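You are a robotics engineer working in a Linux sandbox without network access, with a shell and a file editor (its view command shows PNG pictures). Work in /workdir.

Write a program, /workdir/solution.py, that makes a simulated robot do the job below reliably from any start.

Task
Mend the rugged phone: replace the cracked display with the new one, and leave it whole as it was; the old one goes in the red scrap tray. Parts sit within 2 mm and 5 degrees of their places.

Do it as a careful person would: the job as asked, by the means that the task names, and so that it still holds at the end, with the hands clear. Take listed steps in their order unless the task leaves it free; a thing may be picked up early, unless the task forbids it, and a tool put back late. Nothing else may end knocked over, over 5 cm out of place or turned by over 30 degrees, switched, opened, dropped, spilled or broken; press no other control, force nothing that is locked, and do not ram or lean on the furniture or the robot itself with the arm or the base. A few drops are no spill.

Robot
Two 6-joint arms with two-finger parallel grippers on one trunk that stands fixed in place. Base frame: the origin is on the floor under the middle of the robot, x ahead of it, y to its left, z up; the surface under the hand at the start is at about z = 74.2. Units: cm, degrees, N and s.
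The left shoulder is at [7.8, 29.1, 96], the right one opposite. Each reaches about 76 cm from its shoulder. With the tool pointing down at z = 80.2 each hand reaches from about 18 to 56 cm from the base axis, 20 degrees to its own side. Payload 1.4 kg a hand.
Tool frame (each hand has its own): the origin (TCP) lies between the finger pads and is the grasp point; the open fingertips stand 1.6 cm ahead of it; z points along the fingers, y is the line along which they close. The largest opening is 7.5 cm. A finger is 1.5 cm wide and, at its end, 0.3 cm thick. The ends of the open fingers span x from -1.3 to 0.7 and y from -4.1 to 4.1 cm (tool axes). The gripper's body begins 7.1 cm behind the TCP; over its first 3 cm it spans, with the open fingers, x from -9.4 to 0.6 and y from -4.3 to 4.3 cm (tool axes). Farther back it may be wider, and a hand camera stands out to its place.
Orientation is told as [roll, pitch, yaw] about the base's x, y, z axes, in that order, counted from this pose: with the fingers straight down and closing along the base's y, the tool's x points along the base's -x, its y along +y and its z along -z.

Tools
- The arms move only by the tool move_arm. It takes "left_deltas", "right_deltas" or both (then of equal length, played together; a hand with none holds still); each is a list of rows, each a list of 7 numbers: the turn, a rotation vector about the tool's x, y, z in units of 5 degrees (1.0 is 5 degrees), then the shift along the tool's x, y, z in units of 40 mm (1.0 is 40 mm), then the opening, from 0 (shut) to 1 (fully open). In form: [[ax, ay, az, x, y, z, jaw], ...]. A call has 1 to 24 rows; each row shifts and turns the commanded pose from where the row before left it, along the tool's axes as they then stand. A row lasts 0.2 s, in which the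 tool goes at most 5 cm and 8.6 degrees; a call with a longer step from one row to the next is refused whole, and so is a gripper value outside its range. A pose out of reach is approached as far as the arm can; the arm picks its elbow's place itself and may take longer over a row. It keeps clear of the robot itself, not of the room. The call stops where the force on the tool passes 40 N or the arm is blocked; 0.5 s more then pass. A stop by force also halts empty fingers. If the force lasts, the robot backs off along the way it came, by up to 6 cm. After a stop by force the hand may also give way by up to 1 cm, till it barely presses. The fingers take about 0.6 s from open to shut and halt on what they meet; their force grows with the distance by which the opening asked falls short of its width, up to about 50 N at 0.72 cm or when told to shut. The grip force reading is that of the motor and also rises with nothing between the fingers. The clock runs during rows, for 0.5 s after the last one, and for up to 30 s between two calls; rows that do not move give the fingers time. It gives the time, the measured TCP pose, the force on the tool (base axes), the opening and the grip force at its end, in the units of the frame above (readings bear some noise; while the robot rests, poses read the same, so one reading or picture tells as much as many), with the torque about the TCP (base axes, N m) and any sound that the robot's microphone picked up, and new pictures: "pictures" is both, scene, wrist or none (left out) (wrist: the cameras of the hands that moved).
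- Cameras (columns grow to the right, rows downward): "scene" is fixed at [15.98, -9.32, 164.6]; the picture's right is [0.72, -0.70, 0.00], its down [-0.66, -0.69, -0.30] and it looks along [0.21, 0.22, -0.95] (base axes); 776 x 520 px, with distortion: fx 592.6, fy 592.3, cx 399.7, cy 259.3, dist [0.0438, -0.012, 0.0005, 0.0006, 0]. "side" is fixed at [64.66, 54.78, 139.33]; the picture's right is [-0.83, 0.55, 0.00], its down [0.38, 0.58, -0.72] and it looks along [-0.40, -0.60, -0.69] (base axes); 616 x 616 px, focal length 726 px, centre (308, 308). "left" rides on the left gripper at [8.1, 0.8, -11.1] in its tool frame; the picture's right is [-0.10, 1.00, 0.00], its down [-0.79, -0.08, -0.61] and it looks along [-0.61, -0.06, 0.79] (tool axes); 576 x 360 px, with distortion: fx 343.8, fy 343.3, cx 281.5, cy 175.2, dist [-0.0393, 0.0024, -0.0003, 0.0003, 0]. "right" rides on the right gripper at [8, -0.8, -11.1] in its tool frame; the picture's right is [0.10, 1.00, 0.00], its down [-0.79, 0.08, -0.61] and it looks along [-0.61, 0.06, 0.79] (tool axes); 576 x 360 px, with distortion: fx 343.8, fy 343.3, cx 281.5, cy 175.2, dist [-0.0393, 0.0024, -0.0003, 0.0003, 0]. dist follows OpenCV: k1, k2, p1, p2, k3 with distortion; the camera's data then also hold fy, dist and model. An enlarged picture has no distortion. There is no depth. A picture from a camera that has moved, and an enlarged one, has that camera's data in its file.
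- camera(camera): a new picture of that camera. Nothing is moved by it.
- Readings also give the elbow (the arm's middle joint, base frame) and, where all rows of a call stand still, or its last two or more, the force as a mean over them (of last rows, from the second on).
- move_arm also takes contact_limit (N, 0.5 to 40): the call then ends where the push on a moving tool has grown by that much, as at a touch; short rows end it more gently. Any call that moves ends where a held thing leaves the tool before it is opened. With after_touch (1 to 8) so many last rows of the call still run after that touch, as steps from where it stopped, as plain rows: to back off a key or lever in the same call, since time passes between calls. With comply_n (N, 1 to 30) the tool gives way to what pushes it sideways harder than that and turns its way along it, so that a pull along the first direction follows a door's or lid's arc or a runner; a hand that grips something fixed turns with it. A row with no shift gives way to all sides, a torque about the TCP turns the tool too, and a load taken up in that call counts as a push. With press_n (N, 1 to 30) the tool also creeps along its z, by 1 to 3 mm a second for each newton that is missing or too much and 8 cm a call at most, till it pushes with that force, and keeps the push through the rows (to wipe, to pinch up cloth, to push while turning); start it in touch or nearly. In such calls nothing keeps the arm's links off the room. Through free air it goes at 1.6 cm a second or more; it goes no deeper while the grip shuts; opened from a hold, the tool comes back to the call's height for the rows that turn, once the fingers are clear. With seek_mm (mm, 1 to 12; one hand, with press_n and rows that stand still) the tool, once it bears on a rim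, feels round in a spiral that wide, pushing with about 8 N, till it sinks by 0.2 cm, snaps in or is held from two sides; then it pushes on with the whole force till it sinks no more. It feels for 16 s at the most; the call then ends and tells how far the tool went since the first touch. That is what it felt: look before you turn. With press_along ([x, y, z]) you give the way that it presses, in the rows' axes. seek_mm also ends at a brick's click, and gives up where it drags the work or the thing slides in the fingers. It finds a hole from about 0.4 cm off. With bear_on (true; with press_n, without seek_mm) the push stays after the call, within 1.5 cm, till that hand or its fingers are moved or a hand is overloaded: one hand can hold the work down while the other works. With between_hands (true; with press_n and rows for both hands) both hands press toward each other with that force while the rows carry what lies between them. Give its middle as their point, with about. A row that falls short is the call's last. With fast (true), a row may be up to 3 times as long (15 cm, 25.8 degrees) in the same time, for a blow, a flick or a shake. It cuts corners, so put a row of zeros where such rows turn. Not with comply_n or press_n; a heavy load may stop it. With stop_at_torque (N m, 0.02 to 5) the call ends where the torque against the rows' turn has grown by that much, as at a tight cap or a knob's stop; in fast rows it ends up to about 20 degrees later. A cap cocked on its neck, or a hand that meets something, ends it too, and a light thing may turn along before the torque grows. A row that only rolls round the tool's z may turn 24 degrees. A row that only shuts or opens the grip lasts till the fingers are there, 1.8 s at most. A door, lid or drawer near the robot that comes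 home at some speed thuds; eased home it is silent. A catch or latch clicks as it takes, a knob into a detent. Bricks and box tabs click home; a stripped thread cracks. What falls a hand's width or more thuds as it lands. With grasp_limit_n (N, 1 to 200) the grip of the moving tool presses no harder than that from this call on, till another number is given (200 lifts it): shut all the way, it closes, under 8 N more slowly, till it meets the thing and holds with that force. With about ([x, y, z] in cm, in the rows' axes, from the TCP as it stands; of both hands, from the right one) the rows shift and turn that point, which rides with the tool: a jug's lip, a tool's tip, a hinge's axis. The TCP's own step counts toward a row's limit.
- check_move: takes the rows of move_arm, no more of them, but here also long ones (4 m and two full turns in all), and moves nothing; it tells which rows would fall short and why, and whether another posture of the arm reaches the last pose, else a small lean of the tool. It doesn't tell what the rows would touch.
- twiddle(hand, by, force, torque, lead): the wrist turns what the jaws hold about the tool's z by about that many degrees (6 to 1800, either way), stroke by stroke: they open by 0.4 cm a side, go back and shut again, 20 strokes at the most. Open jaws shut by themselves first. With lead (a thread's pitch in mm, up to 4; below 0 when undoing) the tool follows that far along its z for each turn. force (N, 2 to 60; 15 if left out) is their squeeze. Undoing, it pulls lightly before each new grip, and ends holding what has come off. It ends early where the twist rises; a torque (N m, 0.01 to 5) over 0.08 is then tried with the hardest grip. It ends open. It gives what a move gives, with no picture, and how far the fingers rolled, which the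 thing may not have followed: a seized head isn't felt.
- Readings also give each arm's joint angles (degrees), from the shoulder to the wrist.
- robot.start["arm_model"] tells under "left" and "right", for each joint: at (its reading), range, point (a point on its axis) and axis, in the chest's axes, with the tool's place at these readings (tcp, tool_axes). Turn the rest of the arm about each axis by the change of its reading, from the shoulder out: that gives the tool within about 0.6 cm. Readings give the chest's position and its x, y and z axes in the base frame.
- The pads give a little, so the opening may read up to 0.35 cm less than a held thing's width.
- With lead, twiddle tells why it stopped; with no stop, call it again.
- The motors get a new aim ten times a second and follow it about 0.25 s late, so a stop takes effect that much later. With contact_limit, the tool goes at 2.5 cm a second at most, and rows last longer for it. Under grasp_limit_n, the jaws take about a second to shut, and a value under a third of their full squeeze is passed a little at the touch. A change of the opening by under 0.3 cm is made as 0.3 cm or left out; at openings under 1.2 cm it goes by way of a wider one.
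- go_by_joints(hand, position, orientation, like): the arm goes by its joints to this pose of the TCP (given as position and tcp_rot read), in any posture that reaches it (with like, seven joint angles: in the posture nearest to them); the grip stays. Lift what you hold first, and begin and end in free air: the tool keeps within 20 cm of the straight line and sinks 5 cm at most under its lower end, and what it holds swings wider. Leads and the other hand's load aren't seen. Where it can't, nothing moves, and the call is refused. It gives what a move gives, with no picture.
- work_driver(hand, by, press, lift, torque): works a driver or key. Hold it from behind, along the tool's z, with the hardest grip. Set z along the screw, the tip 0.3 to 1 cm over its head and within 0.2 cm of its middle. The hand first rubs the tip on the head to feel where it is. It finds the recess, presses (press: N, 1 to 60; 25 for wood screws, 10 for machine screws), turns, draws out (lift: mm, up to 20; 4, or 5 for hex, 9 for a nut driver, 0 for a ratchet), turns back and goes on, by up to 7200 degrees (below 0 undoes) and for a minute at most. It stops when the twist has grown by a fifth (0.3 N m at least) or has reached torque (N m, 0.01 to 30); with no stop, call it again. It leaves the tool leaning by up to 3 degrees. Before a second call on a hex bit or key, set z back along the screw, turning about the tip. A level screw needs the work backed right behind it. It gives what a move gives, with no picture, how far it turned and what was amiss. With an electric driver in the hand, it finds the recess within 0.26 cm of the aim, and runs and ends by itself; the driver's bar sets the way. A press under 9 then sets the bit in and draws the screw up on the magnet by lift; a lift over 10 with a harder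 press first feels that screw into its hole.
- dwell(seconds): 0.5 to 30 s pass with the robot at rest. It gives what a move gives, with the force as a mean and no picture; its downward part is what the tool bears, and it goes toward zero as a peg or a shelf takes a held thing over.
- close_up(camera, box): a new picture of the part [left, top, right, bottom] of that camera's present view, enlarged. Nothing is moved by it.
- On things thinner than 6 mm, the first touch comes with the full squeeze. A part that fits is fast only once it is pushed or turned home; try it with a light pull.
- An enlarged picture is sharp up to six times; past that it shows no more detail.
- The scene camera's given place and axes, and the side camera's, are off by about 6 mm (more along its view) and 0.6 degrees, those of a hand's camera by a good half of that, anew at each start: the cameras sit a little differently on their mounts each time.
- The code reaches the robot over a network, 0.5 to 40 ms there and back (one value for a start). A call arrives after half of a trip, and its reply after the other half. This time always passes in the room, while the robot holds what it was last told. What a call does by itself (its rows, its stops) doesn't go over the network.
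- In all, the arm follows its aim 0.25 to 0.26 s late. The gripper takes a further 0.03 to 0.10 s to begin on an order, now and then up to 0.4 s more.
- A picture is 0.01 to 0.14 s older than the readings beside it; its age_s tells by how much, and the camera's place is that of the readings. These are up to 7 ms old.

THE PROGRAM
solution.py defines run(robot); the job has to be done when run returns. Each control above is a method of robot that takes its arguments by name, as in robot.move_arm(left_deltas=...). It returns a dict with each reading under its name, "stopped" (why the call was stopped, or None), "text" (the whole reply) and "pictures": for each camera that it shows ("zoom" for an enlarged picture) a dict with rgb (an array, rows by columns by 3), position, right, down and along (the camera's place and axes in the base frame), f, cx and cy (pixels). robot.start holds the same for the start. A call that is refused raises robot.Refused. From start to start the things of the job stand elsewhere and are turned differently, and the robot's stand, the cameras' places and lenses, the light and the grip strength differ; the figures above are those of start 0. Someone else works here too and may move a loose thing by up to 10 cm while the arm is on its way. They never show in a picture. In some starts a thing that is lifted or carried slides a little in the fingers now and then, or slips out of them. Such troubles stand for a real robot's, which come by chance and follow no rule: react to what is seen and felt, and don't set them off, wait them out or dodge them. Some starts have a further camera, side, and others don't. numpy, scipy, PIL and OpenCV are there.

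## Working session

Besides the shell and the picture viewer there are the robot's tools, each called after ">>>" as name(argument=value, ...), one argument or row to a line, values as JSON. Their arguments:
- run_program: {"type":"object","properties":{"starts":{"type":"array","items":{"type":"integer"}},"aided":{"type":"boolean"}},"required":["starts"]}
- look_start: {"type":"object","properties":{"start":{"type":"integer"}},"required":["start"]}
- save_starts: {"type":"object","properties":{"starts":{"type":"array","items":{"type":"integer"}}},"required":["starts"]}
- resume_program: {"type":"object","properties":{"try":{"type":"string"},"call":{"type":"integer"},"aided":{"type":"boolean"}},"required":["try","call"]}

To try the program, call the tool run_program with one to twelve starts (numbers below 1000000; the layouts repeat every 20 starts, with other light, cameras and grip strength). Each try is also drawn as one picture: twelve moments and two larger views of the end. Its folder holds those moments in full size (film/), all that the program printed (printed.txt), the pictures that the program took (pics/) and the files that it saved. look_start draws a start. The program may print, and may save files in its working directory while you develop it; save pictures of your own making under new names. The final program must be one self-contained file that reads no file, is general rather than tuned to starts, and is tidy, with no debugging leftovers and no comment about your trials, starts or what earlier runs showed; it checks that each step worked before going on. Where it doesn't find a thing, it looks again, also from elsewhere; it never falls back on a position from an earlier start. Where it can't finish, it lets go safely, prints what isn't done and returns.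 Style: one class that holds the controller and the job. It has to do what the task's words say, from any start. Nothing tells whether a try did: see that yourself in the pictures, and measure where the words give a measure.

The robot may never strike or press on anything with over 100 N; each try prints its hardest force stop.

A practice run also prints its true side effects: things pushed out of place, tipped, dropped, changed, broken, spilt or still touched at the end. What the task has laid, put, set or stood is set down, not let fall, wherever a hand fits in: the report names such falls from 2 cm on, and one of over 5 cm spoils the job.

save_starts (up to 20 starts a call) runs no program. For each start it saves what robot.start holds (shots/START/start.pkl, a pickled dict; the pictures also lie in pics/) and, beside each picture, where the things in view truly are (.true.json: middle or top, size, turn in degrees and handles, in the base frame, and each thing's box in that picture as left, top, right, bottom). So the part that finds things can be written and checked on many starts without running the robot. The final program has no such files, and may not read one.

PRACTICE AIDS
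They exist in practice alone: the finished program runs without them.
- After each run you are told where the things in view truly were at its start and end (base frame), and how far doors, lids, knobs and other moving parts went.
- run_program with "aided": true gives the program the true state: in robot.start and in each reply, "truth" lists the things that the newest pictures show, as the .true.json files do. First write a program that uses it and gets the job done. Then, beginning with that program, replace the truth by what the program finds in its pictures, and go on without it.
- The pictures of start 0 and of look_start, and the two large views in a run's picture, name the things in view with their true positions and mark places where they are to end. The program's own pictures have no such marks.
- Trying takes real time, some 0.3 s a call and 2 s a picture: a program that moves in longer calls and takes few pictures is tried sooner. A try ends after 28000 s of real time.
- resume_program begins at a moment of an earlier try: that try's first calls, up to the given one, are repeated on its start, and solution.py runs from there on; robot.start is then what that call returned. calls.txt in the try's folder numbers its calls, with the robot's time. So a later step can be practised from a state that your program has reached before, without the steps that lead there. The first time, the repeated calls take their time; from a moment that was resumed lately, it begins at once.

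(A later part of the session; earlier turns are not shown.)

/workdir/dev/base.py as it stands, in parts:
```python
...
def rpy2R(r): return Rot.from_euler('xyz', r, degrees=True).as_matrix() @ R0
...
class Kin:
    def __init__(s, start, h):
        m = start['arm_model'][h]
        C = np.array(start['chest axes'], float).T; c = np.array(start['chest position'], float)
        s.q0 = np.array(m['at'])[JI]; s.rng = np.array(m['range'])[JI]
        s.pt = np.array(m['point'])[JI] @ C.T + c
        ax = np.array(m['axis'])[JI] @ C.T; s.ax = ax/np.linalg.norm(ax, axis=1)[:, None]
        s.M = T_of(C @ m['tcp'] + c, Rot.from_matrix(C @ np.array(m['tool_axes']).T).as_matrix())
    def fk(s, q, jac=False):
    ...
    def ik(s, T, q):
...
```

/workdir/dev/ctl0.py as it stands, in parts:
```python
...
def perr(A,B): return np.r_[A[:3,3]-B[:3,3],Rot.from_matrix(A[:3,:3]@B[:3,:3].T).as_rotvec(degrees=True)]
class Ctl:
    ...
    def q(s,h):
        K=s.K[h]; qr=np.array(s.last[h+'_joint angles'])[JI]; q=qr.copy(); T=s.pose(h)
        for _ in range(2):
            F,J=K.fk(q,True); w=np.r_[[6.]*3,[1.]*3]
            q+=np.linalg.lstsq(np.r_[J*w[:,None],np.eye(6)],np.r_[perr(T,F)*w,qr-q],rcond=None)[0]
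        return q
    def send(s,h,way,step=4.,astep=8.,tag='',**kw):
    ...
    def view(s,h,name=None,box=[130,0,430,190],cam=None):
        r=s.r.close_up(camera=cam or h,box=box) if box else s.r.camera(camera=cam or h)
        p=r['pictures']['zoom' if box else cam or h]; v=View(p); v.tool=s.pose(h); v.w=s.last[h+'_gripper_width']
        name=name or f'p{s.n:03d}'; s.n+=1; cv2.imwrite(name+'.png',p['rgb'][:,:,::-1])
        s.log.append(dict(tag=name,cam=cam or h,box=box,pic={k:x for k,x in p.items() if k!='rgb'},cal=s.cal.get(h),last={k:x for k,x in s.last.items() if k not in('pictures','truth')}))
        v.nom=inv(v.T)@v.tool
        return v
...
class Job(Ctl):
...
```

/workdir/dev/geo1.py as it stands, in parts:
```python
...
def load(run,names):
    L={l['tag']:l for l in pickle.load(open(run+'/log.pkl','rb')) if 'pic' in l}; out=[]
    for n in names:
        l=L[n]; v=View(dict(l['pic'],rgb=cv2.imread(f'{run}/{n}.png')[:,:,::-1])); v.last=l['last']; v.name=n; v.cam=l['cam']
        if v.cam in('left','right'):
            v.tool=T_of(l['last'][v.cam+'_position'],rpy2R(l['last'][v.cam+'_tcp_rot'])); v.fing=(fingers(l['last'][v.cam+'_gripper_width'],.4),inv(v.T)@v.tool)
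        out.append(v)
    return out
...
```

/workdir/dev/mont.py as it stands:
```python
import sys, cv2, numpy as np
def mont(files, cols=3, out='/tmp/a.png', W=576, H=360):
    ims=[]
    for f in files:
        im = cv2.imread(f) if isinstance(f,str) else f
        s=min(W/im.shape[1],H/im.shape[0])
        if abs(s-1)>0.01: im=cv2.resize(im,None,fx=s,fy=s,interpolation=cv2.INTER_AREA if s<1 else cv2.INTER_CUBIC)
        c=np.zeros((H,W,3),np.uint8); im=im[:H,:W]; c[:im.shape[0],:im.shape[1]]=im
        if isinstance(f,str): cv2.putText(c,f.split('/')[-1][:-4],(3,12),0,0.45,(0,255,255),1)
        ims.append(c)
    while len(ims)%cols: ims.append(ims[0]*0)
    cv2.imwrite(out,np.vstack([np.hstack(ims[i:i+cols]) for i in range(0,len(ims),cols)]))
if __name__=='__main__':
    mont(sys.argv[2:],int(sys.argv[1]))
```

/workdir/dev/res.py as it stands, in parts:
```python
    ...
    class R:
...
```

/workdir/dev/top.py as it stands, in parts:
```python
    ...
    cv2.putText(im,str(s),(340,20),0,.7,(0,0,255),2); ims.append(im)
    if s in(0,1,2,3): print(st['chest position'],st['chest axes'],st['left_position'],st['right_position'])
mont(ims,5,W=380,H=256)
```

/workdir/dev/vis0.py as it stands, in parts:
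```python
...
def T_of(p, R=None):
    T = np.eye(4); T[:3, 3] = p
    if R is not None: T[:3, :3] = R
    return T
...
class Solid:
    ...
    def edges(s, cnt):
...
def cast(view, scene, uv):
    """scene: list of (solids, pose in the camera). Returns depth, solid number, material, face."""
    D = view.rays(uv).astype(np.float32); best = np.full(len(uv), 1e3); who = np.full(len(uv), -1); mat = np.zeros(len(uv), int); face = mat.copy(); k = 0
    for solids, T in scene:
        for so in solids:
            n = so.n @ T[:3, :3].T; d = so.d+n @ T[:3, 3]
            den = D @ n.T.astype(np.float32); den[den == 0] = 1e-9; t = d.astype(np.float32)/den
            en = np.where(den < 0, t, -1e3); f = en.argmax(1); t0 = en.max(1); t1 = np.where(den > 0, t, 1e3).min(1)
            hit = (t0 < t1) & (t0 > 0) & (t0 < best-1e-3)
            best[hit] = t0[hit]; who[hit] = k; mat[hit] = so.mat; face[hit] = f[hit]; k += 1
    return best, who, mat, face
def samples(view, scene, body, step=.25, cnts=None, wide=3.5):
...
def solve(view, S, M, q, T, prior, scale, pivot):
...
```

```bash
cd /workdir; cat > dev/tab.py <<'EOF'
import sys; sys.path.insert(0,'/workdir/dev')
from base import *
st=pickle.load(open('shots/15/start.pkl','rb')); K=Kin(st,'left')
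for L in((38,14.5),(38,9.5),(38,4.5),(43,19.5),(43,9.5),(43,4.5),(43,-.5),(48,14.5),(48,4.5)):
    s=''
    for x in(-6.65,0,6.65):
        s+=' |'
        for p in(0,-10,-15,-20,-25,-30):
            T=T_of([L[0]+x,L[1],77],np.eye(3))@T_of(-rpy2R([0,p,0])@[0,0,1.6],rpy2R([0,p,0])); q=K.ik(T,[35,40,70,60,90,35]); ok=np.abs(K.fk(q)-T).max()<.01
            s+=f' {q[2]:4.0f}' if ok else '   --'
    print(L,s)
EOF
python3 dev/tab.py
cat > dev/e25.py <<'EOF'
def run(robot):
    s=Job(robot); h='left'
    s.send('right',[T_of([28,-35,95],rpy2R([0,0,0]))]); s.send(h,[T_of([36,12,85],rpy2R([0,0,0]))])
    def chk(T):
        P=s.cmd[h]; e=perr(T,P); R=P[:3,:3]
        return robot.check_move(left_deltas=[[float(x) for x in(*(R.T@e[3:]/5),*(R.T@e[:3]/4),1)]])
    for x in(40,22):
        r=chk(T_of([x,4.5,78],rpy2R([0,-25,0]))); print({k:v for k,v in r.items()})
    for y in(-8,0,8,16,24,32):
        o=[]
        for p in(0,-15,-30):
            lo,hi=10,42
            for _ in range(5):
                m=(lo+hi)/2; r=chk(T_of([m,y,76],rpy2R([0,p,0])))
                if 'short by' in r['text']: lo=m; why=r['text']
                else: hi=m
            o.append((hi,why.split('row 1:')[-1][:32]))
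        print(y,o)
    r=robot.close_up(camera='left',box=[100,0,460,290]); print(r['pictures']['zoom']['rgb'].shape,[k for k in r],r['text'])
    r=robot.close_up(camera='left',box=[180,0,380,290]); print(r['pictures']['zoom']['rgb'].shape)
EOF
cat dev/base.py dev/vis0.py dev/ctl0.py dev/res.py dev/e25.py > solution.py
```

```text
(38, 14.5)  |  117  127  132  137  141  146 |   99  111  117  122  128  133 |   76   92   99  105  112  118
(38, 9.5)  |  109  119  124  128  133  137 |   91  104  109  115  120  125 |   67   84   91   98  105  110
(38, 4.5)  |  100  110  114  119  123  127 |   81   94  100  106  111  116 |   54   74   82   89   95  101
(43, 19.5)  |  109  121  126  132  137  142 |   88  102  109  115  121  127 |   59   80   88   96  103  110
(43, 9.5)  |   96  108  113  119  124  128 |   74   89   96  103  109  114 |   36   65   74   83   90   97
(43, 4.5)  |   86   98  104  109  114  119 |   62   79   87   93   99  105 |   --   51   63   72   80   88
(43, -0.5)  |   74   87   92   98  103  107 |   44   66   74   81   88   94 |   --   15   45   57   67   76
(48, 14.5)  |   88  102  108  114  120  126 |   61   80   88   96  103  109 |   --   47   61   72   81   89
(48, 4.5)  |   69   85   91   98  103  109 |   25   60   70   78   86   93 |   --   --   27   48   61   71
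```

>>> run_program(
  starts=[15],
)

```text
start 15: the program ran to its end; ended at 4 s after 96 calls; force stops 0; side effects: none; picture: runs/025_start15/film.png
truly, at the start (base frame, cm): rugged phone body middle [38.0, 4.5, 76.3], turned -90.0 degrees; new display middle [38.8, 16.9, 75.5], turned -63.0 degrees; phone bezel middle [38.0, 4.5, 77.0], turned -90.0 degrees; orange bumper middle [44.6, 4.5, 77.1], turned -90.0 degrees; grey bumper middle [31.4, 4.5, 77.1], turned -90.0 degrees; cracked display middle [38.0, 4.5, 76.8], turned -90.0 degrees; scrap top [38.0, -18.0, 74.6], turned -90.0 degrees; red scrap tray middle [38.0, -18.0, 75.4], turned -90.0 degrees; purple cloth middle [36.8, -43.2, 75.5], its own corners [[40.0, -36.5, 74.2], [33.7, -41.9, 74.1], [31.2, -53.6, 74.1], [47.6, -42.1, 74.1]], 25% lying open; screen rest middle [38.8, 16.9, 74.7], turned -66.0 degrees; leaflet middle [69.7, 0.6, 87.5], turned -88.0 degrees
truly, at the end (base frame, cm): rugged phone body middle [38.0, 4.5, 76.3], turned -90.0 degrees; new display middle [38.8, 16.9, 75.5], turned -63.0 degrees; phone bezel middle [38.0, 4.5, 77.0], turned -90.0 degrees; orange bumper middle [44.6, 4.5, 77.1], turned -90.0 degrees; grey bumper middle [31.4, 4.5, 77.1], turned -90.0 degrees; cracked display middle [38.0, 4.5, 76.8], turned -90.0 degrees; scrap top [38.0, -18.0, 74.6], turned -90.0 degrees; screen rest middle [38.8, 16.9, 74.7], turned -66.0 degrees; purple cloth middle [36.8, -43.2, 75.5], its own corners [[40.0, -36.5, 74.2], [33.7, -41.9, 74.1], [31.2, -53.6, 74.1], [47.6, -42.1, 74.1]], 25% lying open; red scrap tray middle [38.0, -18.0, 75.4], turned -90.0 degrees; leaflet middle [69.7, 0.6, 87.5], turned -88.0 degrees
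{'stopped': None, 'text': 'every row is in reach', 'every row is in reach': '', 'pictures': {}}
{'stopped': None, 'text': "left hand would fall short: row 1 (row 1: the arm would meet the robot's body; short by 3.3 cm and 5.0 degrees; no clear posture reaches the last pose from here; it does with the tool turned by [0.0, 15.0, 0.0] degrees about the base axes)", 'left hand would fall short': "row 1 (row 1: the arm would meet the robot's body; short by 3.3 cm and 5.0 degrees; no clear posture reaches the last pose from here; it does with the tool turned by [0.0, 15.0, 0.0] degrees about the base axes)", 'pictures': {}}
-8 [(17.0, " the arm would meet the robot's "), (30.0, " the arm would meet the robot's "), (32.0, " the arm would meet the robot's ")]
0 [(17.0, " the arm would meet the robot's "), (30.0, " the arm would meet the robot's "), (32.0, " the arm would meet the robot's ")]
8 [(17.0, " the arm would meet the robot's "), (30.0, " the arm would meet the robot's "), (32.0, " the arm would meet the robot's ")]
16 [(17.0, " the arm would meet the robot's "), (30.0, " the arm would meet the robot's "), (32.0, " the arm would meet the robot's ")]
24 [(20.0, " the arm would meet the robot's "), (30.0, " the arm would meet the robot's "), (32.0, " the arm would meet the robot's ")]
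32 [(21.0, " the arm would meet the robot's "), (30.0, " the arm would meet the robot's "), (32.0, " the arm would meet the robot's ")]
(358, 576, 3) ['stopped', 'text', '1.21 times; it has an f, cx and cy of its own', 'pictures'] 1.21 times; it has an f, cx and cy of its own
(358, 576, 3)
```

```bash
cd /workdir; cat runs/025_start15/printed.txt
```

```text
{'stopped': None, 'text': 'every row is in reach', 'every row is in reach': '', 'pictures': {}}
{'stopped': None, 'text': "left hand would fall short: row 1 (row 1: the arm would meet the robot's body; short by 3.3 cm and 5.0 degrees; no clear posture reaches the last pose from here; it does with the tool turned by [0.0, 15.0, 0.0] degrees about the base axes)", 'left hand would fall short': "row 1 (row 1: the arm would meet the robot's body; short by 3.3 cm and 5.0 degrees; no clear posture reaches the last pose from here; it does with the tool turned by [0.0, 15.0, 0.0] degrees about the base axes)", 'pictures': {}}
-8 [(17.0, " the arm would meet the robot's "), (30.0, " the arm would meet the robot's "), (32.0, " the arm would meet the robot's ")]
0 [(17.0, " the arm would meet the robot's "), (30.0, " the arm would meet the robot's "), (32.0, " the arm would meet the robot's ")]
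8 [(17.0, " the arm would meet the robot's "), (30.0, " the arm would meet the robot's "), (32.0, " the arm would meet the robot's ")]
16 [(17.0, " the arm would meet the robot's "), (30.0, " the arm would meet the robot's "), (32.0, " the arm would meet the robot's ")]
24 [(20.0, " the arm would meet the robot's "), (30.0, " the arm would meet the robot's "), (32.0, " the arm would meet the robot's ")]
32 [(21.0, " the arm would meet the robot's "), (30.0, " the arm would meet the robot's "), (32.0, " the arm would meet the robot's ")]
(358, 576, 3) ['stopped', 'text', '1.21 times; it has an f, cx and cy of its own', 'pictures'] 1.21 times; it has an f, cx and cy of its own
(358, 576, 3)
```

```bash
cd /workdir; cat > dev/p1.py <<'EOF'
"""Replace the cracked display of a rugged phone.

The left hand takes the phone apart and builds it up again. The right hand holds the phone down
while the snap fits are pulled off, and lays the old display in the scrap tray. Every grasp and
every fit is steered by matching the parts' edges in the hand camera's pictures.
Units are cm, degrees and N. A pose is a 4 x 4 matrix.
"""
import itertools

import cv2
import numpy as np
from scipy.spatial import ConvexHull
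from scipy.spatial.transform import Rotation


# ---------------------------------------------------------------- geometry

DOWN = np.diag([-1., 1., -1.])      # the tool's axes with the fingers straight down


def pose(place=(0, 0, 0), axes=None):
    T = np.eye(4)
    T[:3, 3] = place
    if axes is not None:
        T[:3, :3] = axes
    return T


def turn(x=0., y=0., z=0.):
    return Rotation.from_euler('xyz', [x, y, z], degrees=True).as_matrix()


def rise(height):
    return pose([0, 0, height])


def inv(T):
    return pose(-T[:3, :3].T @ T[:3, 3], T[:3, :3].T)


def apply(T, points):
    return np.asarray(points) @ T[:3, :3].T + T[:3, 3]


def twist(v):
    return pose(v[:3], Rotation.from_rotvec(v[3:], degrees=True).as_matrix())


def gap(A, B):
    """The shift and the rotation vector that lead from pose B to pose A."""
    turned = Rotation.from_matrix(A[:3, :3] @ B[:3, :3].T).as_rotvec(degrees=True)
    return np.r_[A[:3, 3] - B[:3, 3], turned]


def stepped(T, v):
    return pose(T[:3, 3] + v[:3], twist(v)[:3, :3] @ T[:3, :3])


def between(A, B, step, angle):
    """Evenly spaced poses from just after A up to B."""
    v = gap(B, A)
    count = max(1, int(np.ceil(max(np.linalg.norm(v[:3]) / step, np.linalg.norm(v[3:]) / angle))))
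    return [stepped(A, v * (i + 1) / count) for i in range(count)]


def heading(T):
    return np.degrees(np.arctan2(T[1, 0], T[0, 0]))


def flat(x, y, z, yaw):
    return pose([x, y, z], turn(z=yaw))


def corners(x, y, z):
    return np.array(list(itertools.product(x, y, z)), float)


# ---------------------------------------------------------------- the arms

JOINTS = [0, 1, 3, 4, 5, 6]                         # the six joints among the seven readings
STIFFNESS = np.array([80., 80, 80, 10, 10, 10])     # N m per radian
FRICTION = [[.5, 1.35, .8, .6, .62, .62],           # degrees by which a joint trails, going up
            [.5, 1.8, 1., .62, .62, .62]]           # and going down


def arm_model(start, hand):
    model = start['arm_model'][hand]
    chest = pose(start['chest position'], np.array(start['chest axes']).T)
    axis = np.array(model['axis'])[JOINTS] @ chest[:3, :3].T
    tool = pose(model['tcp'], Rotation.from_matrix(np.array(model['tool_axes']).T).as_matrix())
    return dict(at=np.array(model['at'])[JOINTS], range=np.array(model['range'])[JOINTS],
                point=apply(chest, np.array(model['point'])[JOINTS]),
                axis=axis / np.linalg.norm(axis, axis=1)[:, None], tool=chest @ tool)


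def chain(arm, q):
    """The tool's pose, and a point on each joint's axis and its direction."""
    turns = Rotation.from_rotvec(arm['axis'] * (q - arm['at'])[:, None], degrees=True).as_matrix()
    T, points, axes = np.eye(4), [], []
    for point, axis, R in zip(arm['point'], arm['axis'], turns):
        points.append(apply(T, point))
        axes.append(T[:3, :3] @ axis)
        T = T @ pose(point - R @ point, R)
    return T @ arm['tool'], np.array(points), np.array(axes)


def forward(arm, q):
    return chain(arm, q)[0]


def jacobian(arm, q):
    T, points, axes = chain(arm, q)
    return np.vstack([np.radians(np.cross(axes, T[:3, 3] - points)).T, axes.T])


def inverse(arm, T, q):
    """Joint angles near q that give the pose T, or None."""
    q = np.array(q, float)
    for _ in range(25):
        error = gap(T, forward(arm, q))
        if np.abs(error).max() < 1e-3:
            return q
        J = jacobian(arm, q)
        step = np.linalg.solve(J.T @ J + 1e-5 * np.eye(6), J.T @ error)
        q += step * min(1, 25 / np.abs(step).max())
        q[2] = max(q[2], 15)
    return None


def posture(arm, T):
    """The elbow-up joint angles that give the pose T, or None if a joint would be near its end."""
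    wrist = apply(T, [-4.4, 0, -16.6]) - arm['point'][0]
    swing = -np.degrees(np.arctan2(wrist[1], wrist[0]))
    q = inverse(arm, T, [swing, 40, 85, 45, 90, 0])
    if q is None:
        return None
    q[5] = (q[5] + 180) % 360 - 180
    inside = (q > arm['range'][:, 0] + 5) & (q < arm['range'][:, 1] - 5)
    return q if inside.all() and q[2] > 35 else None


def pushing(arm, q, force):
    """The commanded pose that makes the soft joints, standing at q, push with this force."""
    torque = np.degrees(jacobian(arm, q)[:3].T @ force) / 100
    return forward(arm, q + np.degrees(torque / STIFFNESS))


# ---------------------------------------------------------------- what the things look like

# Colour, and how much darker and brighter than that it may appear next to its neighbours.
MATERIALS = dict(
    mat=((118, 138, 120), .7, 1.05), blue=((38, 61, 102), .65, 1.2), yellow=((148, 151, 44), .55, 1.1),
    orange=((203, 97, 28), .4, 1.1), grey=((88, 90, 88), .55, 1.4), black=((22, 22, 22), .5, 1.5),
    glass=((16, 16, 16), .4, 14), metal=((130, 132, 130), .45, 1.8), deck=((95, 96, 94), .8, 1.3),
    cell=((52, 52, 52), .8, 1.15), board=((30, 88, 48), .7, 1.2), red=((150, 52, 48), .5, 1.3),
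    hole=((45, 47, 45), .4, 1.6), finger=((42, 42, 42), .6, 1.2))
NAMES = list(MATERIALS)
FINGER = NAMES.index('finger')


def tones(rgb):
    """Brightness, red against green and yellow against blue, on a log scale."""
    r, g, b = np.moveaxis(np.log(np.asarray(rgb, np.float32) + 14), -1, 0)
    return np.stack([(r + g + b) / 5, r - g, (r + g) / 2 - b], -1)


TONE = tones([colour for colour, _, _ in MATERIALS.values()])
BRIGHTNESS = tones([[np.multiply(colour, k) for k in span] for colour, *span in MATERIALS.values()])[..., 0]


def block(material, x, y, z, radius=0., edges=True, step=.22):
    """An upright block with rounded corners: its bounding planes and points along its edges."""
    middle = np.array([np.mean(x), np.mean(y), np.mean(z)])
    core = np.array([np.ptp(x), np.ptp(y), np.ptp(z)]) / 2 - [radius, radius, 0]
    around = np.arange(16) * np.pi / 8
    normals = np.r_[np.c_[np.cos(around), np.sin(around), 0 * around], [[0, 0, 1], [0, 0, -1]]]
    offsets = normals @ middle + np.abs(normals) @ core + radius * (normals[:, 2] == 0)
    points, tangents = [], []
    for k in range(4 if edges else 0):
        out = turn(z=90 * k)[:, 0].round()
        along = np.array([-out[1], out[0], 0])
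        depth, half = abs(out @ core), abs(along @ core)
        count = int(2 * half / step)
        rim = [(out * (depth + radius) + along * half * (2 * (i + .5) / count - 1), out) for i in range(count)]
        count = int(np.ceil(2.4 * radius / step))
        for angle in (np.arange(count) + .5) / max(count, 1) * np.pi / 2:
            normal = out * np.cos(angle) + along * np.sin(angle)
            rim.append((out * depth + along * half + normal * radius, normal))
        for (point, normal), level in itertools.product(rim, (core[2], -core[2])[:1 + (core[2] > .03)]):
            points.append(middle + point + [0, 0, level])
            tangents.append([-normal[1], normal[0], 0])
    return dict(material=NAMES.index(material), normals=normals, offsets=offsets,
                points=np.reshape(points, (-1, 3)), tangents=np.reshape(tangents, (-1, 3)))


def lump(material, points):
    """A convex body that hides what lies behind it."""
    planes = np.resize(np.unique(ConvexHull(points).equations.round(5), axis=0), (18, 4))
    return dict(material=NAMES.index(material), normals=planes[:, :3], offsets=-planes[:, 3],
                points=np.zeros((0, 3)), tangents=np.zeros((0, 3)))


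def span(half):
    return -half, half


def fixture_shape():
    shape = [block('blue', span(9.2), span(4.55), (0, .78), .82),
             block('black', span(5.2), span(1.9), (.78, 1.4), edges=False),
             lump('yellow', [[x, y, z] for x, y in ((7.5, -1.1), (7.5, 1.1), (8.9, 0)) for z in (.7, .8)])]
    for a, b in itertools.product((1, -1), repeat=2):
        shape += [block('black', (a * 5.75, a * 7.74), (b * 2.95, b * 3.38), (.78, 1.75)),
                  block('black', (a * 7.3, a * 7.74), (b * 1.3, b * 3.38), (.78, 1.75)),
                  block('metal', (a * 8.2, a * 8.9), (b * 3.55, b * 4.25), (.78, .98), .35, edges=False)]
    return shape


def body_shape():
    shape = [block('black', span(7.2), span(2.85), (1.4, 2.38), .49),
             block('deck', span(7.2), span(2.85), (2.38, 2.4), .49),
             block('cell', (-4.4, 1.6), span(2.), (2.4, 2.41), .3),
             block('board', (2.05, 4.65), span(2.), (2.4, 2.41), .2),
             block('orange', (5.2, 5.62), span(1.74), (2.4, 2.41))]
    for a in (1, -1):
        shape += [block('black', (a * 5.68, a * 6.52), span(2.5), (2.4, 2.5)),
                  block('black', span(4.98), (a * 2.55, a * 2.665), (2.4, 2.55))]
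        shape += [block('metal', (a * 5.8, a * 6.2), (b * 1.4, b * 1.8), (2.5, 2.86), .2, edges=False) for b in (1, -1)]
    return shape


def display_shape():
    return [block('metal', span(5.19), span(2.5), (0, .46), .3),
            block('glass', span(5.19), span(2.5), (.46, .48), .3),
            block('orange', (5, 5.65), span(1.74), (0, .1)),
            block('metal', (-5.65, -5), span(1.74), (0, .1))]


def bracket_shape():
    return [block('metal', span(.52), span(2.19), (0, .39))] + [
        block('hole', span(.27), (b * 1.33, b * 1.87), (.39, .4), .27, step=.12) for b in (1, -1)]


def bezel_shape():
    shape = [block('black', (5.36, 5.52), span(.8), (.7, .71), edges=False)]
    for a in (1, -1):
        shape += [block('yellow', span(6.7), (a * 2.29, a * 3), (.52, .7)),
                  block('yellow', span(6.7), (a * 2.72, a * 3), (0, .52)),
                  block('yellow', (a * 5.02, a * 6.7), span(2.5), (.52, .7)),
                  block('yellow', (a * 6.2, a * 7.2), span(3), (0, .7), .48)]
    return shape


def bumper_shape(material, end):
    return [block(material, span(.85), span(3.3), (.87, 1.28), .15),
            block(material, (end * .6, end * .85), span(3.05), (0, .87))] + [
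        block(material, span(.85), (b * 3.05, b * 3.3), (0, .87)) for b in (1, -1)]


def finger_shape(opening, margin=.15):
    levels = [(1.6 + margin, -.45, .3), (.2, -1.75, .65), (-2, -3.7, 1.7), (-7.1, -9.4, 4.2)]
    return [lump('finger', [[x, side * y, z] for z, back, thick in pair for x in (back - margin, .65 + margin)
                            for y in (opening / 2 - margin, opening / 2 + thick + margin)])
            for side in (1, -1) for pair in zip(levels, levels[1:])] + [
        lump('finger', corners((-9.6, .8), span(6), (-12, -6.5)))]


def finger_outline(opening):
    """Points along the fingers' outline as the hand camera sees it, and their tangents."""
    lines = [((-1.711, .006, .2), (-.504, .016, 1.618), 8), ((-.504, .016, 1.618), (.6, .016, 1.608), 8),
             ((.62, .14, 1.6), (.62, .22, 1.6), 4), ((.65, .271, 1.55), (.65, .55, 0), 12)]
    points, tangents = [], []
    for side, (a, b, count) in itertools.product((1, -1), lines):
        a, b = (np.add(end, [0, opening / 2, 0]) * [1, side, 1] for end in (a, b))
        points += list(np.linspace(a + .12 * (b - a), b - .12 * (b - a), count))
        tangents += [(a - b) * side] * count
    return np.array(points), np.array(tangents)


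# ---------------------------------------------------------------- matching edges in a picture

def make_view(picture):
    """A picture without distortion, with its camera's data."""
    rgb, f = picture['rgb'], picture['f']
    centre = np.array([picture['cx'], picture['cy']]) - .5
    if 'dist' in picture:
        lens = [np.array([[f, 0, centre[0]], [0, fy, centre[1]], [0, 0, 1]]) for fy in (picture['fy'], f)]
        rgb = cv2.undistort(rgb, lens[0], np.array(picture['dist']), None, lens[1])
    axes = Rotation.from_matrix(np.c_[picture['right'], picture['down'], picture['along']]).as_matrix()
    return dict(rgb=rgb.astype(np.float32), f=f, centre=centre, size=np.array(rgb.shape[1::-1]),
                pose=pose(picture['position'], axes))


def pixels(view, points):
    return points[..., :2] / np.maximum(points[..., 2:], 1e-3) * view['f'] + view['centre']


def read_at(image, uv):
    uv = uv.astype(np.float32)
    return cv2.remap(image, uv[..., 0], uv[..., 1], cv2.INTER_LINEAR, borderMode=cv2.BORDER_REPLICATE)


def placed(scene, name):
    """The pose of a node of a scene in the frame of the scene's root."""
    return placed(scene, scene[name]['on']) @ scene[name]['pose'] if name in scene else np.eye(4)


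def cast(view, scene, uv):
    """The depth and the material of what each pixel shows; the mat where it shows nothing else."""
    rays = np.c_[(uv - view['centre']) / view['f'], np.ones(len(uv))].astype(np.float32)
    depth, material = np.full(len(uv), 1e3), np.zeros(len(uv), int)
    for name, node in scene.items():
        T = placed(scene, name)
        for solid in node.get('shape', ()):
            normals = solid['normals'] @ T[:3, :3].T
            slope = normals.astype(np.float32) @ rays.T + 1e-9
            reach = (solid['offsets'] + normals @ T[:3, 3]).astype(np.float32)[:, None] / slope
            enter, leave = np.where(slope < 0, reach, -1e3).max(0), np.where(slope > 0, reach, 1e3).min(0)
            hit = (0 < enter) & (enter < leave) & (enter < depth - 1e-3)
            depth[hit], material[hit] = enter[hit], solid['material']
    return depth, material


def project_edges(view, T, points, tangents):
    uv = pixels(view, apply(T, points))
    along = pixels(view, apply(T, points + .01 * tangents)) - uv
    along /= np.linalg.norm(along, axis=1)[:, None] + 1e-9
    return dict(points=points, uv=uv, normal=np.c_[-along[:, 1], along[:, 0]], depth=apply(T, points)[:, 2])


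def chosen(samples, keep):
    return {key: value[keep] for key, value in samples.items()}


def visible_edges(view, scene, names):
    """The points on these things' edges that show as a border between two materials."""
    found = []
    for name in names:
        points, tangents = (np.concatenate([solid[key] for solid in scene[name]['shape']])
                            for key in ('points', 'tangents'))
        found.append(dict(project_edges(view, placed(scene, name), points, tangents),
                          name=np.full(len(points), name)))
    S = {key: np.concatenate([part[key] for part in found]) for key in found[0]}
    S = chosen(S, (S['depth'] > 1) & (S['uv'] > 5).all(1) & (S['uv'] < view['size'] - 6).all(1))
    beside = S['uv'] + np.array([-3.5, -1, 1, 3.5])[:, None, None] * S['normal']
    depth, material = (a.reshape(4, -1) for a in cast(view, scene, beside.reshape(-1, 2)))
    S['a'], S['b'] = material[1], material[2]
    in_front = (np.abs(depth[1:3] - S['depth']) < .08 + 4 * S['depth'] / view['f']).any(0)
    border = (material[0] == S['a']) & (S['a'] != S['b']) & (S['b'] == material[3])
    return chosen(S, in_front & border & (material != FINGER).all(0))


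def likeness(S, change):
    """How much each change of tone looks like the border between its sample's two materials."""
    a, b = S['a'][:, None], S['b'][:, None]
    expected = np.broadcast_to(TONE[b] - TONE[a], change.shape).copy()
    size = np.clip(np.linalg.norm(expected, axis=-1), .25, .6)
    expected[..., 0] = np.clip(change[..., 0], BRIGHTNESS[b, 0] - BRIGHTNESS[a, 1], BRIGHTNESS[b, 1] - BRIGHTNESS[a, 0])
    along = (change * expected).sum(-1) / (np.linalg.norm(expected, axis=-1) + 1e-3)
    cosine = along / (np.linalg.norm(change, axis=-1) + .01)
    return np.sqrt(np.clip(along / size, 0, 1.3)) * np.clip(cosine, 0, 1) ** 3


def find_edges(view, S, reach):
    """Search across each sample for its border; gives where it is and how good it looks."""
    if not len(S['uv']):
        return S['uv'], np.zeros(0)
    steps = np.arange(-reach - 4, reach + 4.01, .5)
    line = S['uv'][:, None] + steps[:, None] * S['normal'][:, None]
    profile = sum(read_at(view['rgb'], line + k * S['normal'][:, None, ::-1] * [1, -1]) for k in (-1.5, 0, 1.5)) / 3
    tone = tones(profile)
    score = likeness(S, tone[:, 12:-4] - tone[:, 4:-12])
    best = (score * (1 - .35 * (steps[8:-8] / reach) ** 2)).argmax(1)
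    rows = np.arange(len(best))
    quality = score[rows, best]
    for _ in range(2):
        window = profile[rows[:, None], best[:, None] + np.arange(2, 15)]
        before, after = window[:, :2].mean(1, keepdims=True), window[:, -2:].mean(1, keepdims=True)
        share = ((window - before) * (after - before)).sum(2) / (((after - before) ** 2).sum(2) + 1e-3)
        offset = steps[best + 8] + (.5 - np.clip(share[:, 1:-1], -.2, 1.2)).sum(1) / 2
        best = np.clip(np.round((offset + reach) * 2).astype(int), 0, score.shape[1] - 1)
    return S['uv'] + offset[:, None] * S['normal'], quality


def find_shift(view, S, reach, scale=3):
    """The shift of the whole picture, up to reach pixels, under which the samples match best."""
    if not len(S['uv']):
        return np.zeros(2)
    small = cv2.resize(view['rgb'], None, fx=1 / scale, fy=1 / scale, interpolation=cv2.INTER_AREA)
    small = cv2.GaussianBlur(tones(small), (0, 0), .7)
    grid = np.arange(-(reach // scale), reach // scale + 1) * scale
    shifts = np.stack(np.meshgrid(grid, grid), -1).reshape(-1, 2)
    S = chosen(S, np.linspace(0, len(S['uv']) - 1, min(160, len(S['uv']))).astype(int))
    sides = [read_at(small, ((S['uv'] + k * S['normal'])[:, None] + shifts + .5) / scale - .5) for k in (-4, 4)]
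    score = likeness(S, sides[1] - sides[0]).mean(0)
    return shifts[(score * (1 - .15 * (shifts ** 2).sum(1) / reach ** 2)).argmax()]


def adjust(view, scene, priors, S, seen, quality, tolerance):
    """Move the scene's free nodes so that the samples fall on the borders seen; gives the misses."""
    def carried_by(name, node):
        return name == node or name in scene and carried_by(scene[name]['on'], node)

    groups = {name: S['name'] == name for name in set(S['name'])}
    for _ in range(5):
        points = np.zeros_like(S['points'])
        for name, rows in groups.items():
            points[rows] = apply(placed(scene, name), S['points'][rows])
        miss = ((pixels(view, points) - seen) * S['normal']).sum(1)
        depth = points[:, 2:]
        slope = np.c_[S['normal'], -(S['normal'] * points[:, :2] / depth).sum(1)] * view['f'] / depth
        columns, drift = [], []
        for node, (start, spread) in priors.items():
            T = placed(scene, node)
            rows = np.isin(S['name'], [name for name in groups if carried_by(name, node)])
            lever = np.radians(np.cross(points - T[:3, 3], slope))
            columns.append(np.c_[slope @ T[:3, :3], lever @ T[:3, :3]] * rows[:, None])
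            drift.append(gap(inv(start) @ scene[node]['pose'], np.eye(4)))
        J = np.hstack(columns)
        firmness = 1 / np.concatenate([spread for _, spread in priors.values()]) ** 2
        weight = (quality > .4) * quality / (1 + (miss / tolerance) ** 2) ** 2 / (1.5 * tolerance) ** 2
        step = -np.linalg.solve(J.T @ (J * weight[:, None]) + np.diag(firmness),
                                J.T @ (weight * miss) + firmness * np.concatenate(drift))
        for node, v in zip(priors, step.reshape(-1, 6)):
            scene[node]['pose'] = scene[node]['pose'] @ twist(v)
    return miss


def track(view, scene, names, spreads, search=0):
    """Fit the nodes named in spreads, each within its six spreads, to the edges of the named things.

    With search, the things may be that many pixels off. Gives each thing's number of visible
    edge points and the share of them that match."""
    priors = {node: (scene[node]['pose'], np.array(spread, float)) for node, spread in spreads.items()}
    if search:
        S = visible_edges(view, scene, names)
        adjust(view, scene, priors, S, S['uv'] + find_shift(view, S, search), np.ones(len(S['uv'])), 8.)
    for reach in (12, 7, 4, 3):
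        S = visible_edges(view, scene, names)
        seen, quality = find_edges(view, S, reach)
        miss = adjust(view, scene, priors, S, seen, quality, max(1., reach / 3))
    good = (quality > .4) & (np.abs(miss) < 1.3)
    return {name: ((S['name'] == name).sum(), good[S['name'] == name].sum() / max(1, (S['name'] == name).sum()))
            for name in names}
EOF
cat > dev/dv.py <<'EOF'
import sys; sys.path.insert(0,'/workdir/dev')
exec(open('/workdir/dev/p1.py').read())
import pickle
from mont import mont
np.set_printoptions(precision=2,suppress=True,linewidth=170)
def drawfit(view,scene,names,z=1):
    S=visible_edges(view,scene,names); M,q=find_edges(view,S,3)
    im=cv2.resize((255*(view['rgb'][:,:,::-1]/255)**.7).astype(np.uint8),None,fx=z,fy=z,interpolation=cv2.INTER_CUBIC)
    for i,u in enumerate(S['uv']):
        good=q[i]>.4 and abs((M[i]-u)@S['normal'][i])<1.3
        cv2.circle(im,tuple(np.round(((u+.5)*z-.5)*16).astype(int)),16,(0,255,0) if good else (255,0,255) if q[i]>.4 else (0,0,255),-1,cv2.LINE_AA,4)
    return im
def oldview(run,name):
    l=[l for l in pickle.load(open(run+'/log.pkl','rb')) if l['tag']==name][0]
    v=make_view(dict(l['pic'],rgb=cv2.imread(f'{run}/{name}.png')[:,:,::-1].copy())); h=l['cam']
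    P=pose(l['last'][h+'_position'],turn(*l['last'][h+'_tcp_rot'])@DOWN)
    return v,P,l['cal'],l['last'][h+'_gripper_width']
EOF
cat > dev/t1.py <<'EOF'
from dv import *
import time
ims=[]
for n in('in0','in1','in2','in3','in3z','in4','in5','in5z','in2z'):
    v,P,C,w=oldview('runs/022_start15',n)
    sc={'tool':dict(on='camera',pose=C,shape=finger_shape(w)),'slack':dict(on='tool',pose=np.eye(4)),'fixture':dict(on='slack',pose=inv(P)@flat(38.1,4.8,74.2,-.7),shape=fixture_shape()),'body':dict(on='fixture',pose=np.eye(4),shape=body_shape())}
    t=time.time(); r=track(v,sc,['fixture','body'],dict(slack=[1,1,1,3,3,3],body=[.07,.07,.01,.05,.05,.5]),60)
    print(n,r,gap(sc['body']['pose'],np.eye(4)),round(time.time()-t,2)); ims.append(drawfit(v,sc,['fixture','body']))
mont(ims)
EOF
rm -f /tmp/a.png; python3 dev/t1.py
```

```text
in0 {'fixture': (np.int64(165), np.float64(0.9333333333333333)), 'body': (np.int64(340), np.float64(0.8911764705882353))} [ 0.    0.03 -0.    0.   -0.   -0.04] 0.12
in1 {'fixture': (np.int64(80), np.float64(0.975)), 'body': (np.int64(610), np.float64(0.8704918032786885))} [-0.    0.04 -0.    0.   -0.   -0.1 ] 0.11
in2 {'fixture': (np.int64(139), np.float64(0.9784172661870504)), 'body': (np.int64(441), np.float64(0.7596371882086168))} [ 0.04  0.05  0.   -0.   -0.01 -0.09] 0.11
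in3 {'fixture': (np.int64(139), np.float64(0.920863309352518)), 'body': (np.int64(388), np.float64(0.7783505154639175))} [ 0.03  0.03 -0.    0.    0.   -0.07] 0.1
in3z {'fixture': (np.int64(49), np.float64(0.8775510204081632)), 'body': (np.int64(228), np.float64(0.7763157894736842))} [ 0.02  0.01  0.    0.   -0.    0.03] 0.07
in4 {'fixture': (np.int64(135), np.float64(0.8)), 'body': (np.int64(586), np.float64(0.773037542662116))} [ 0.03  0.05 -0.    0.01 -0.    0.  ] 0.14
in5 {'fixture': (np.int64(168), np.float64(0.7916666666666666)), 'body': (np.int64(356), np.float64(0.8960674157303371))} [ 0.02  0.05 -0.    0.01 -0.    0.03] 0.11
in5z {'fixture': (np.int64(55), np.float64(0.6909090909090909)), 'body': (np.int64(214), np.float64(0.6448598130841121))} [ 0.03 -0.03  0.    0.    0.    0.12] 0.08
in2z {'fixture': (np.int64(45), np.float64(0.7555555555555555)), 'body': (np.int64(278), np.float64(0.6402877697841727))} [ 0.02  0.01 -0.    0.    0.    0.06] 0.08
```

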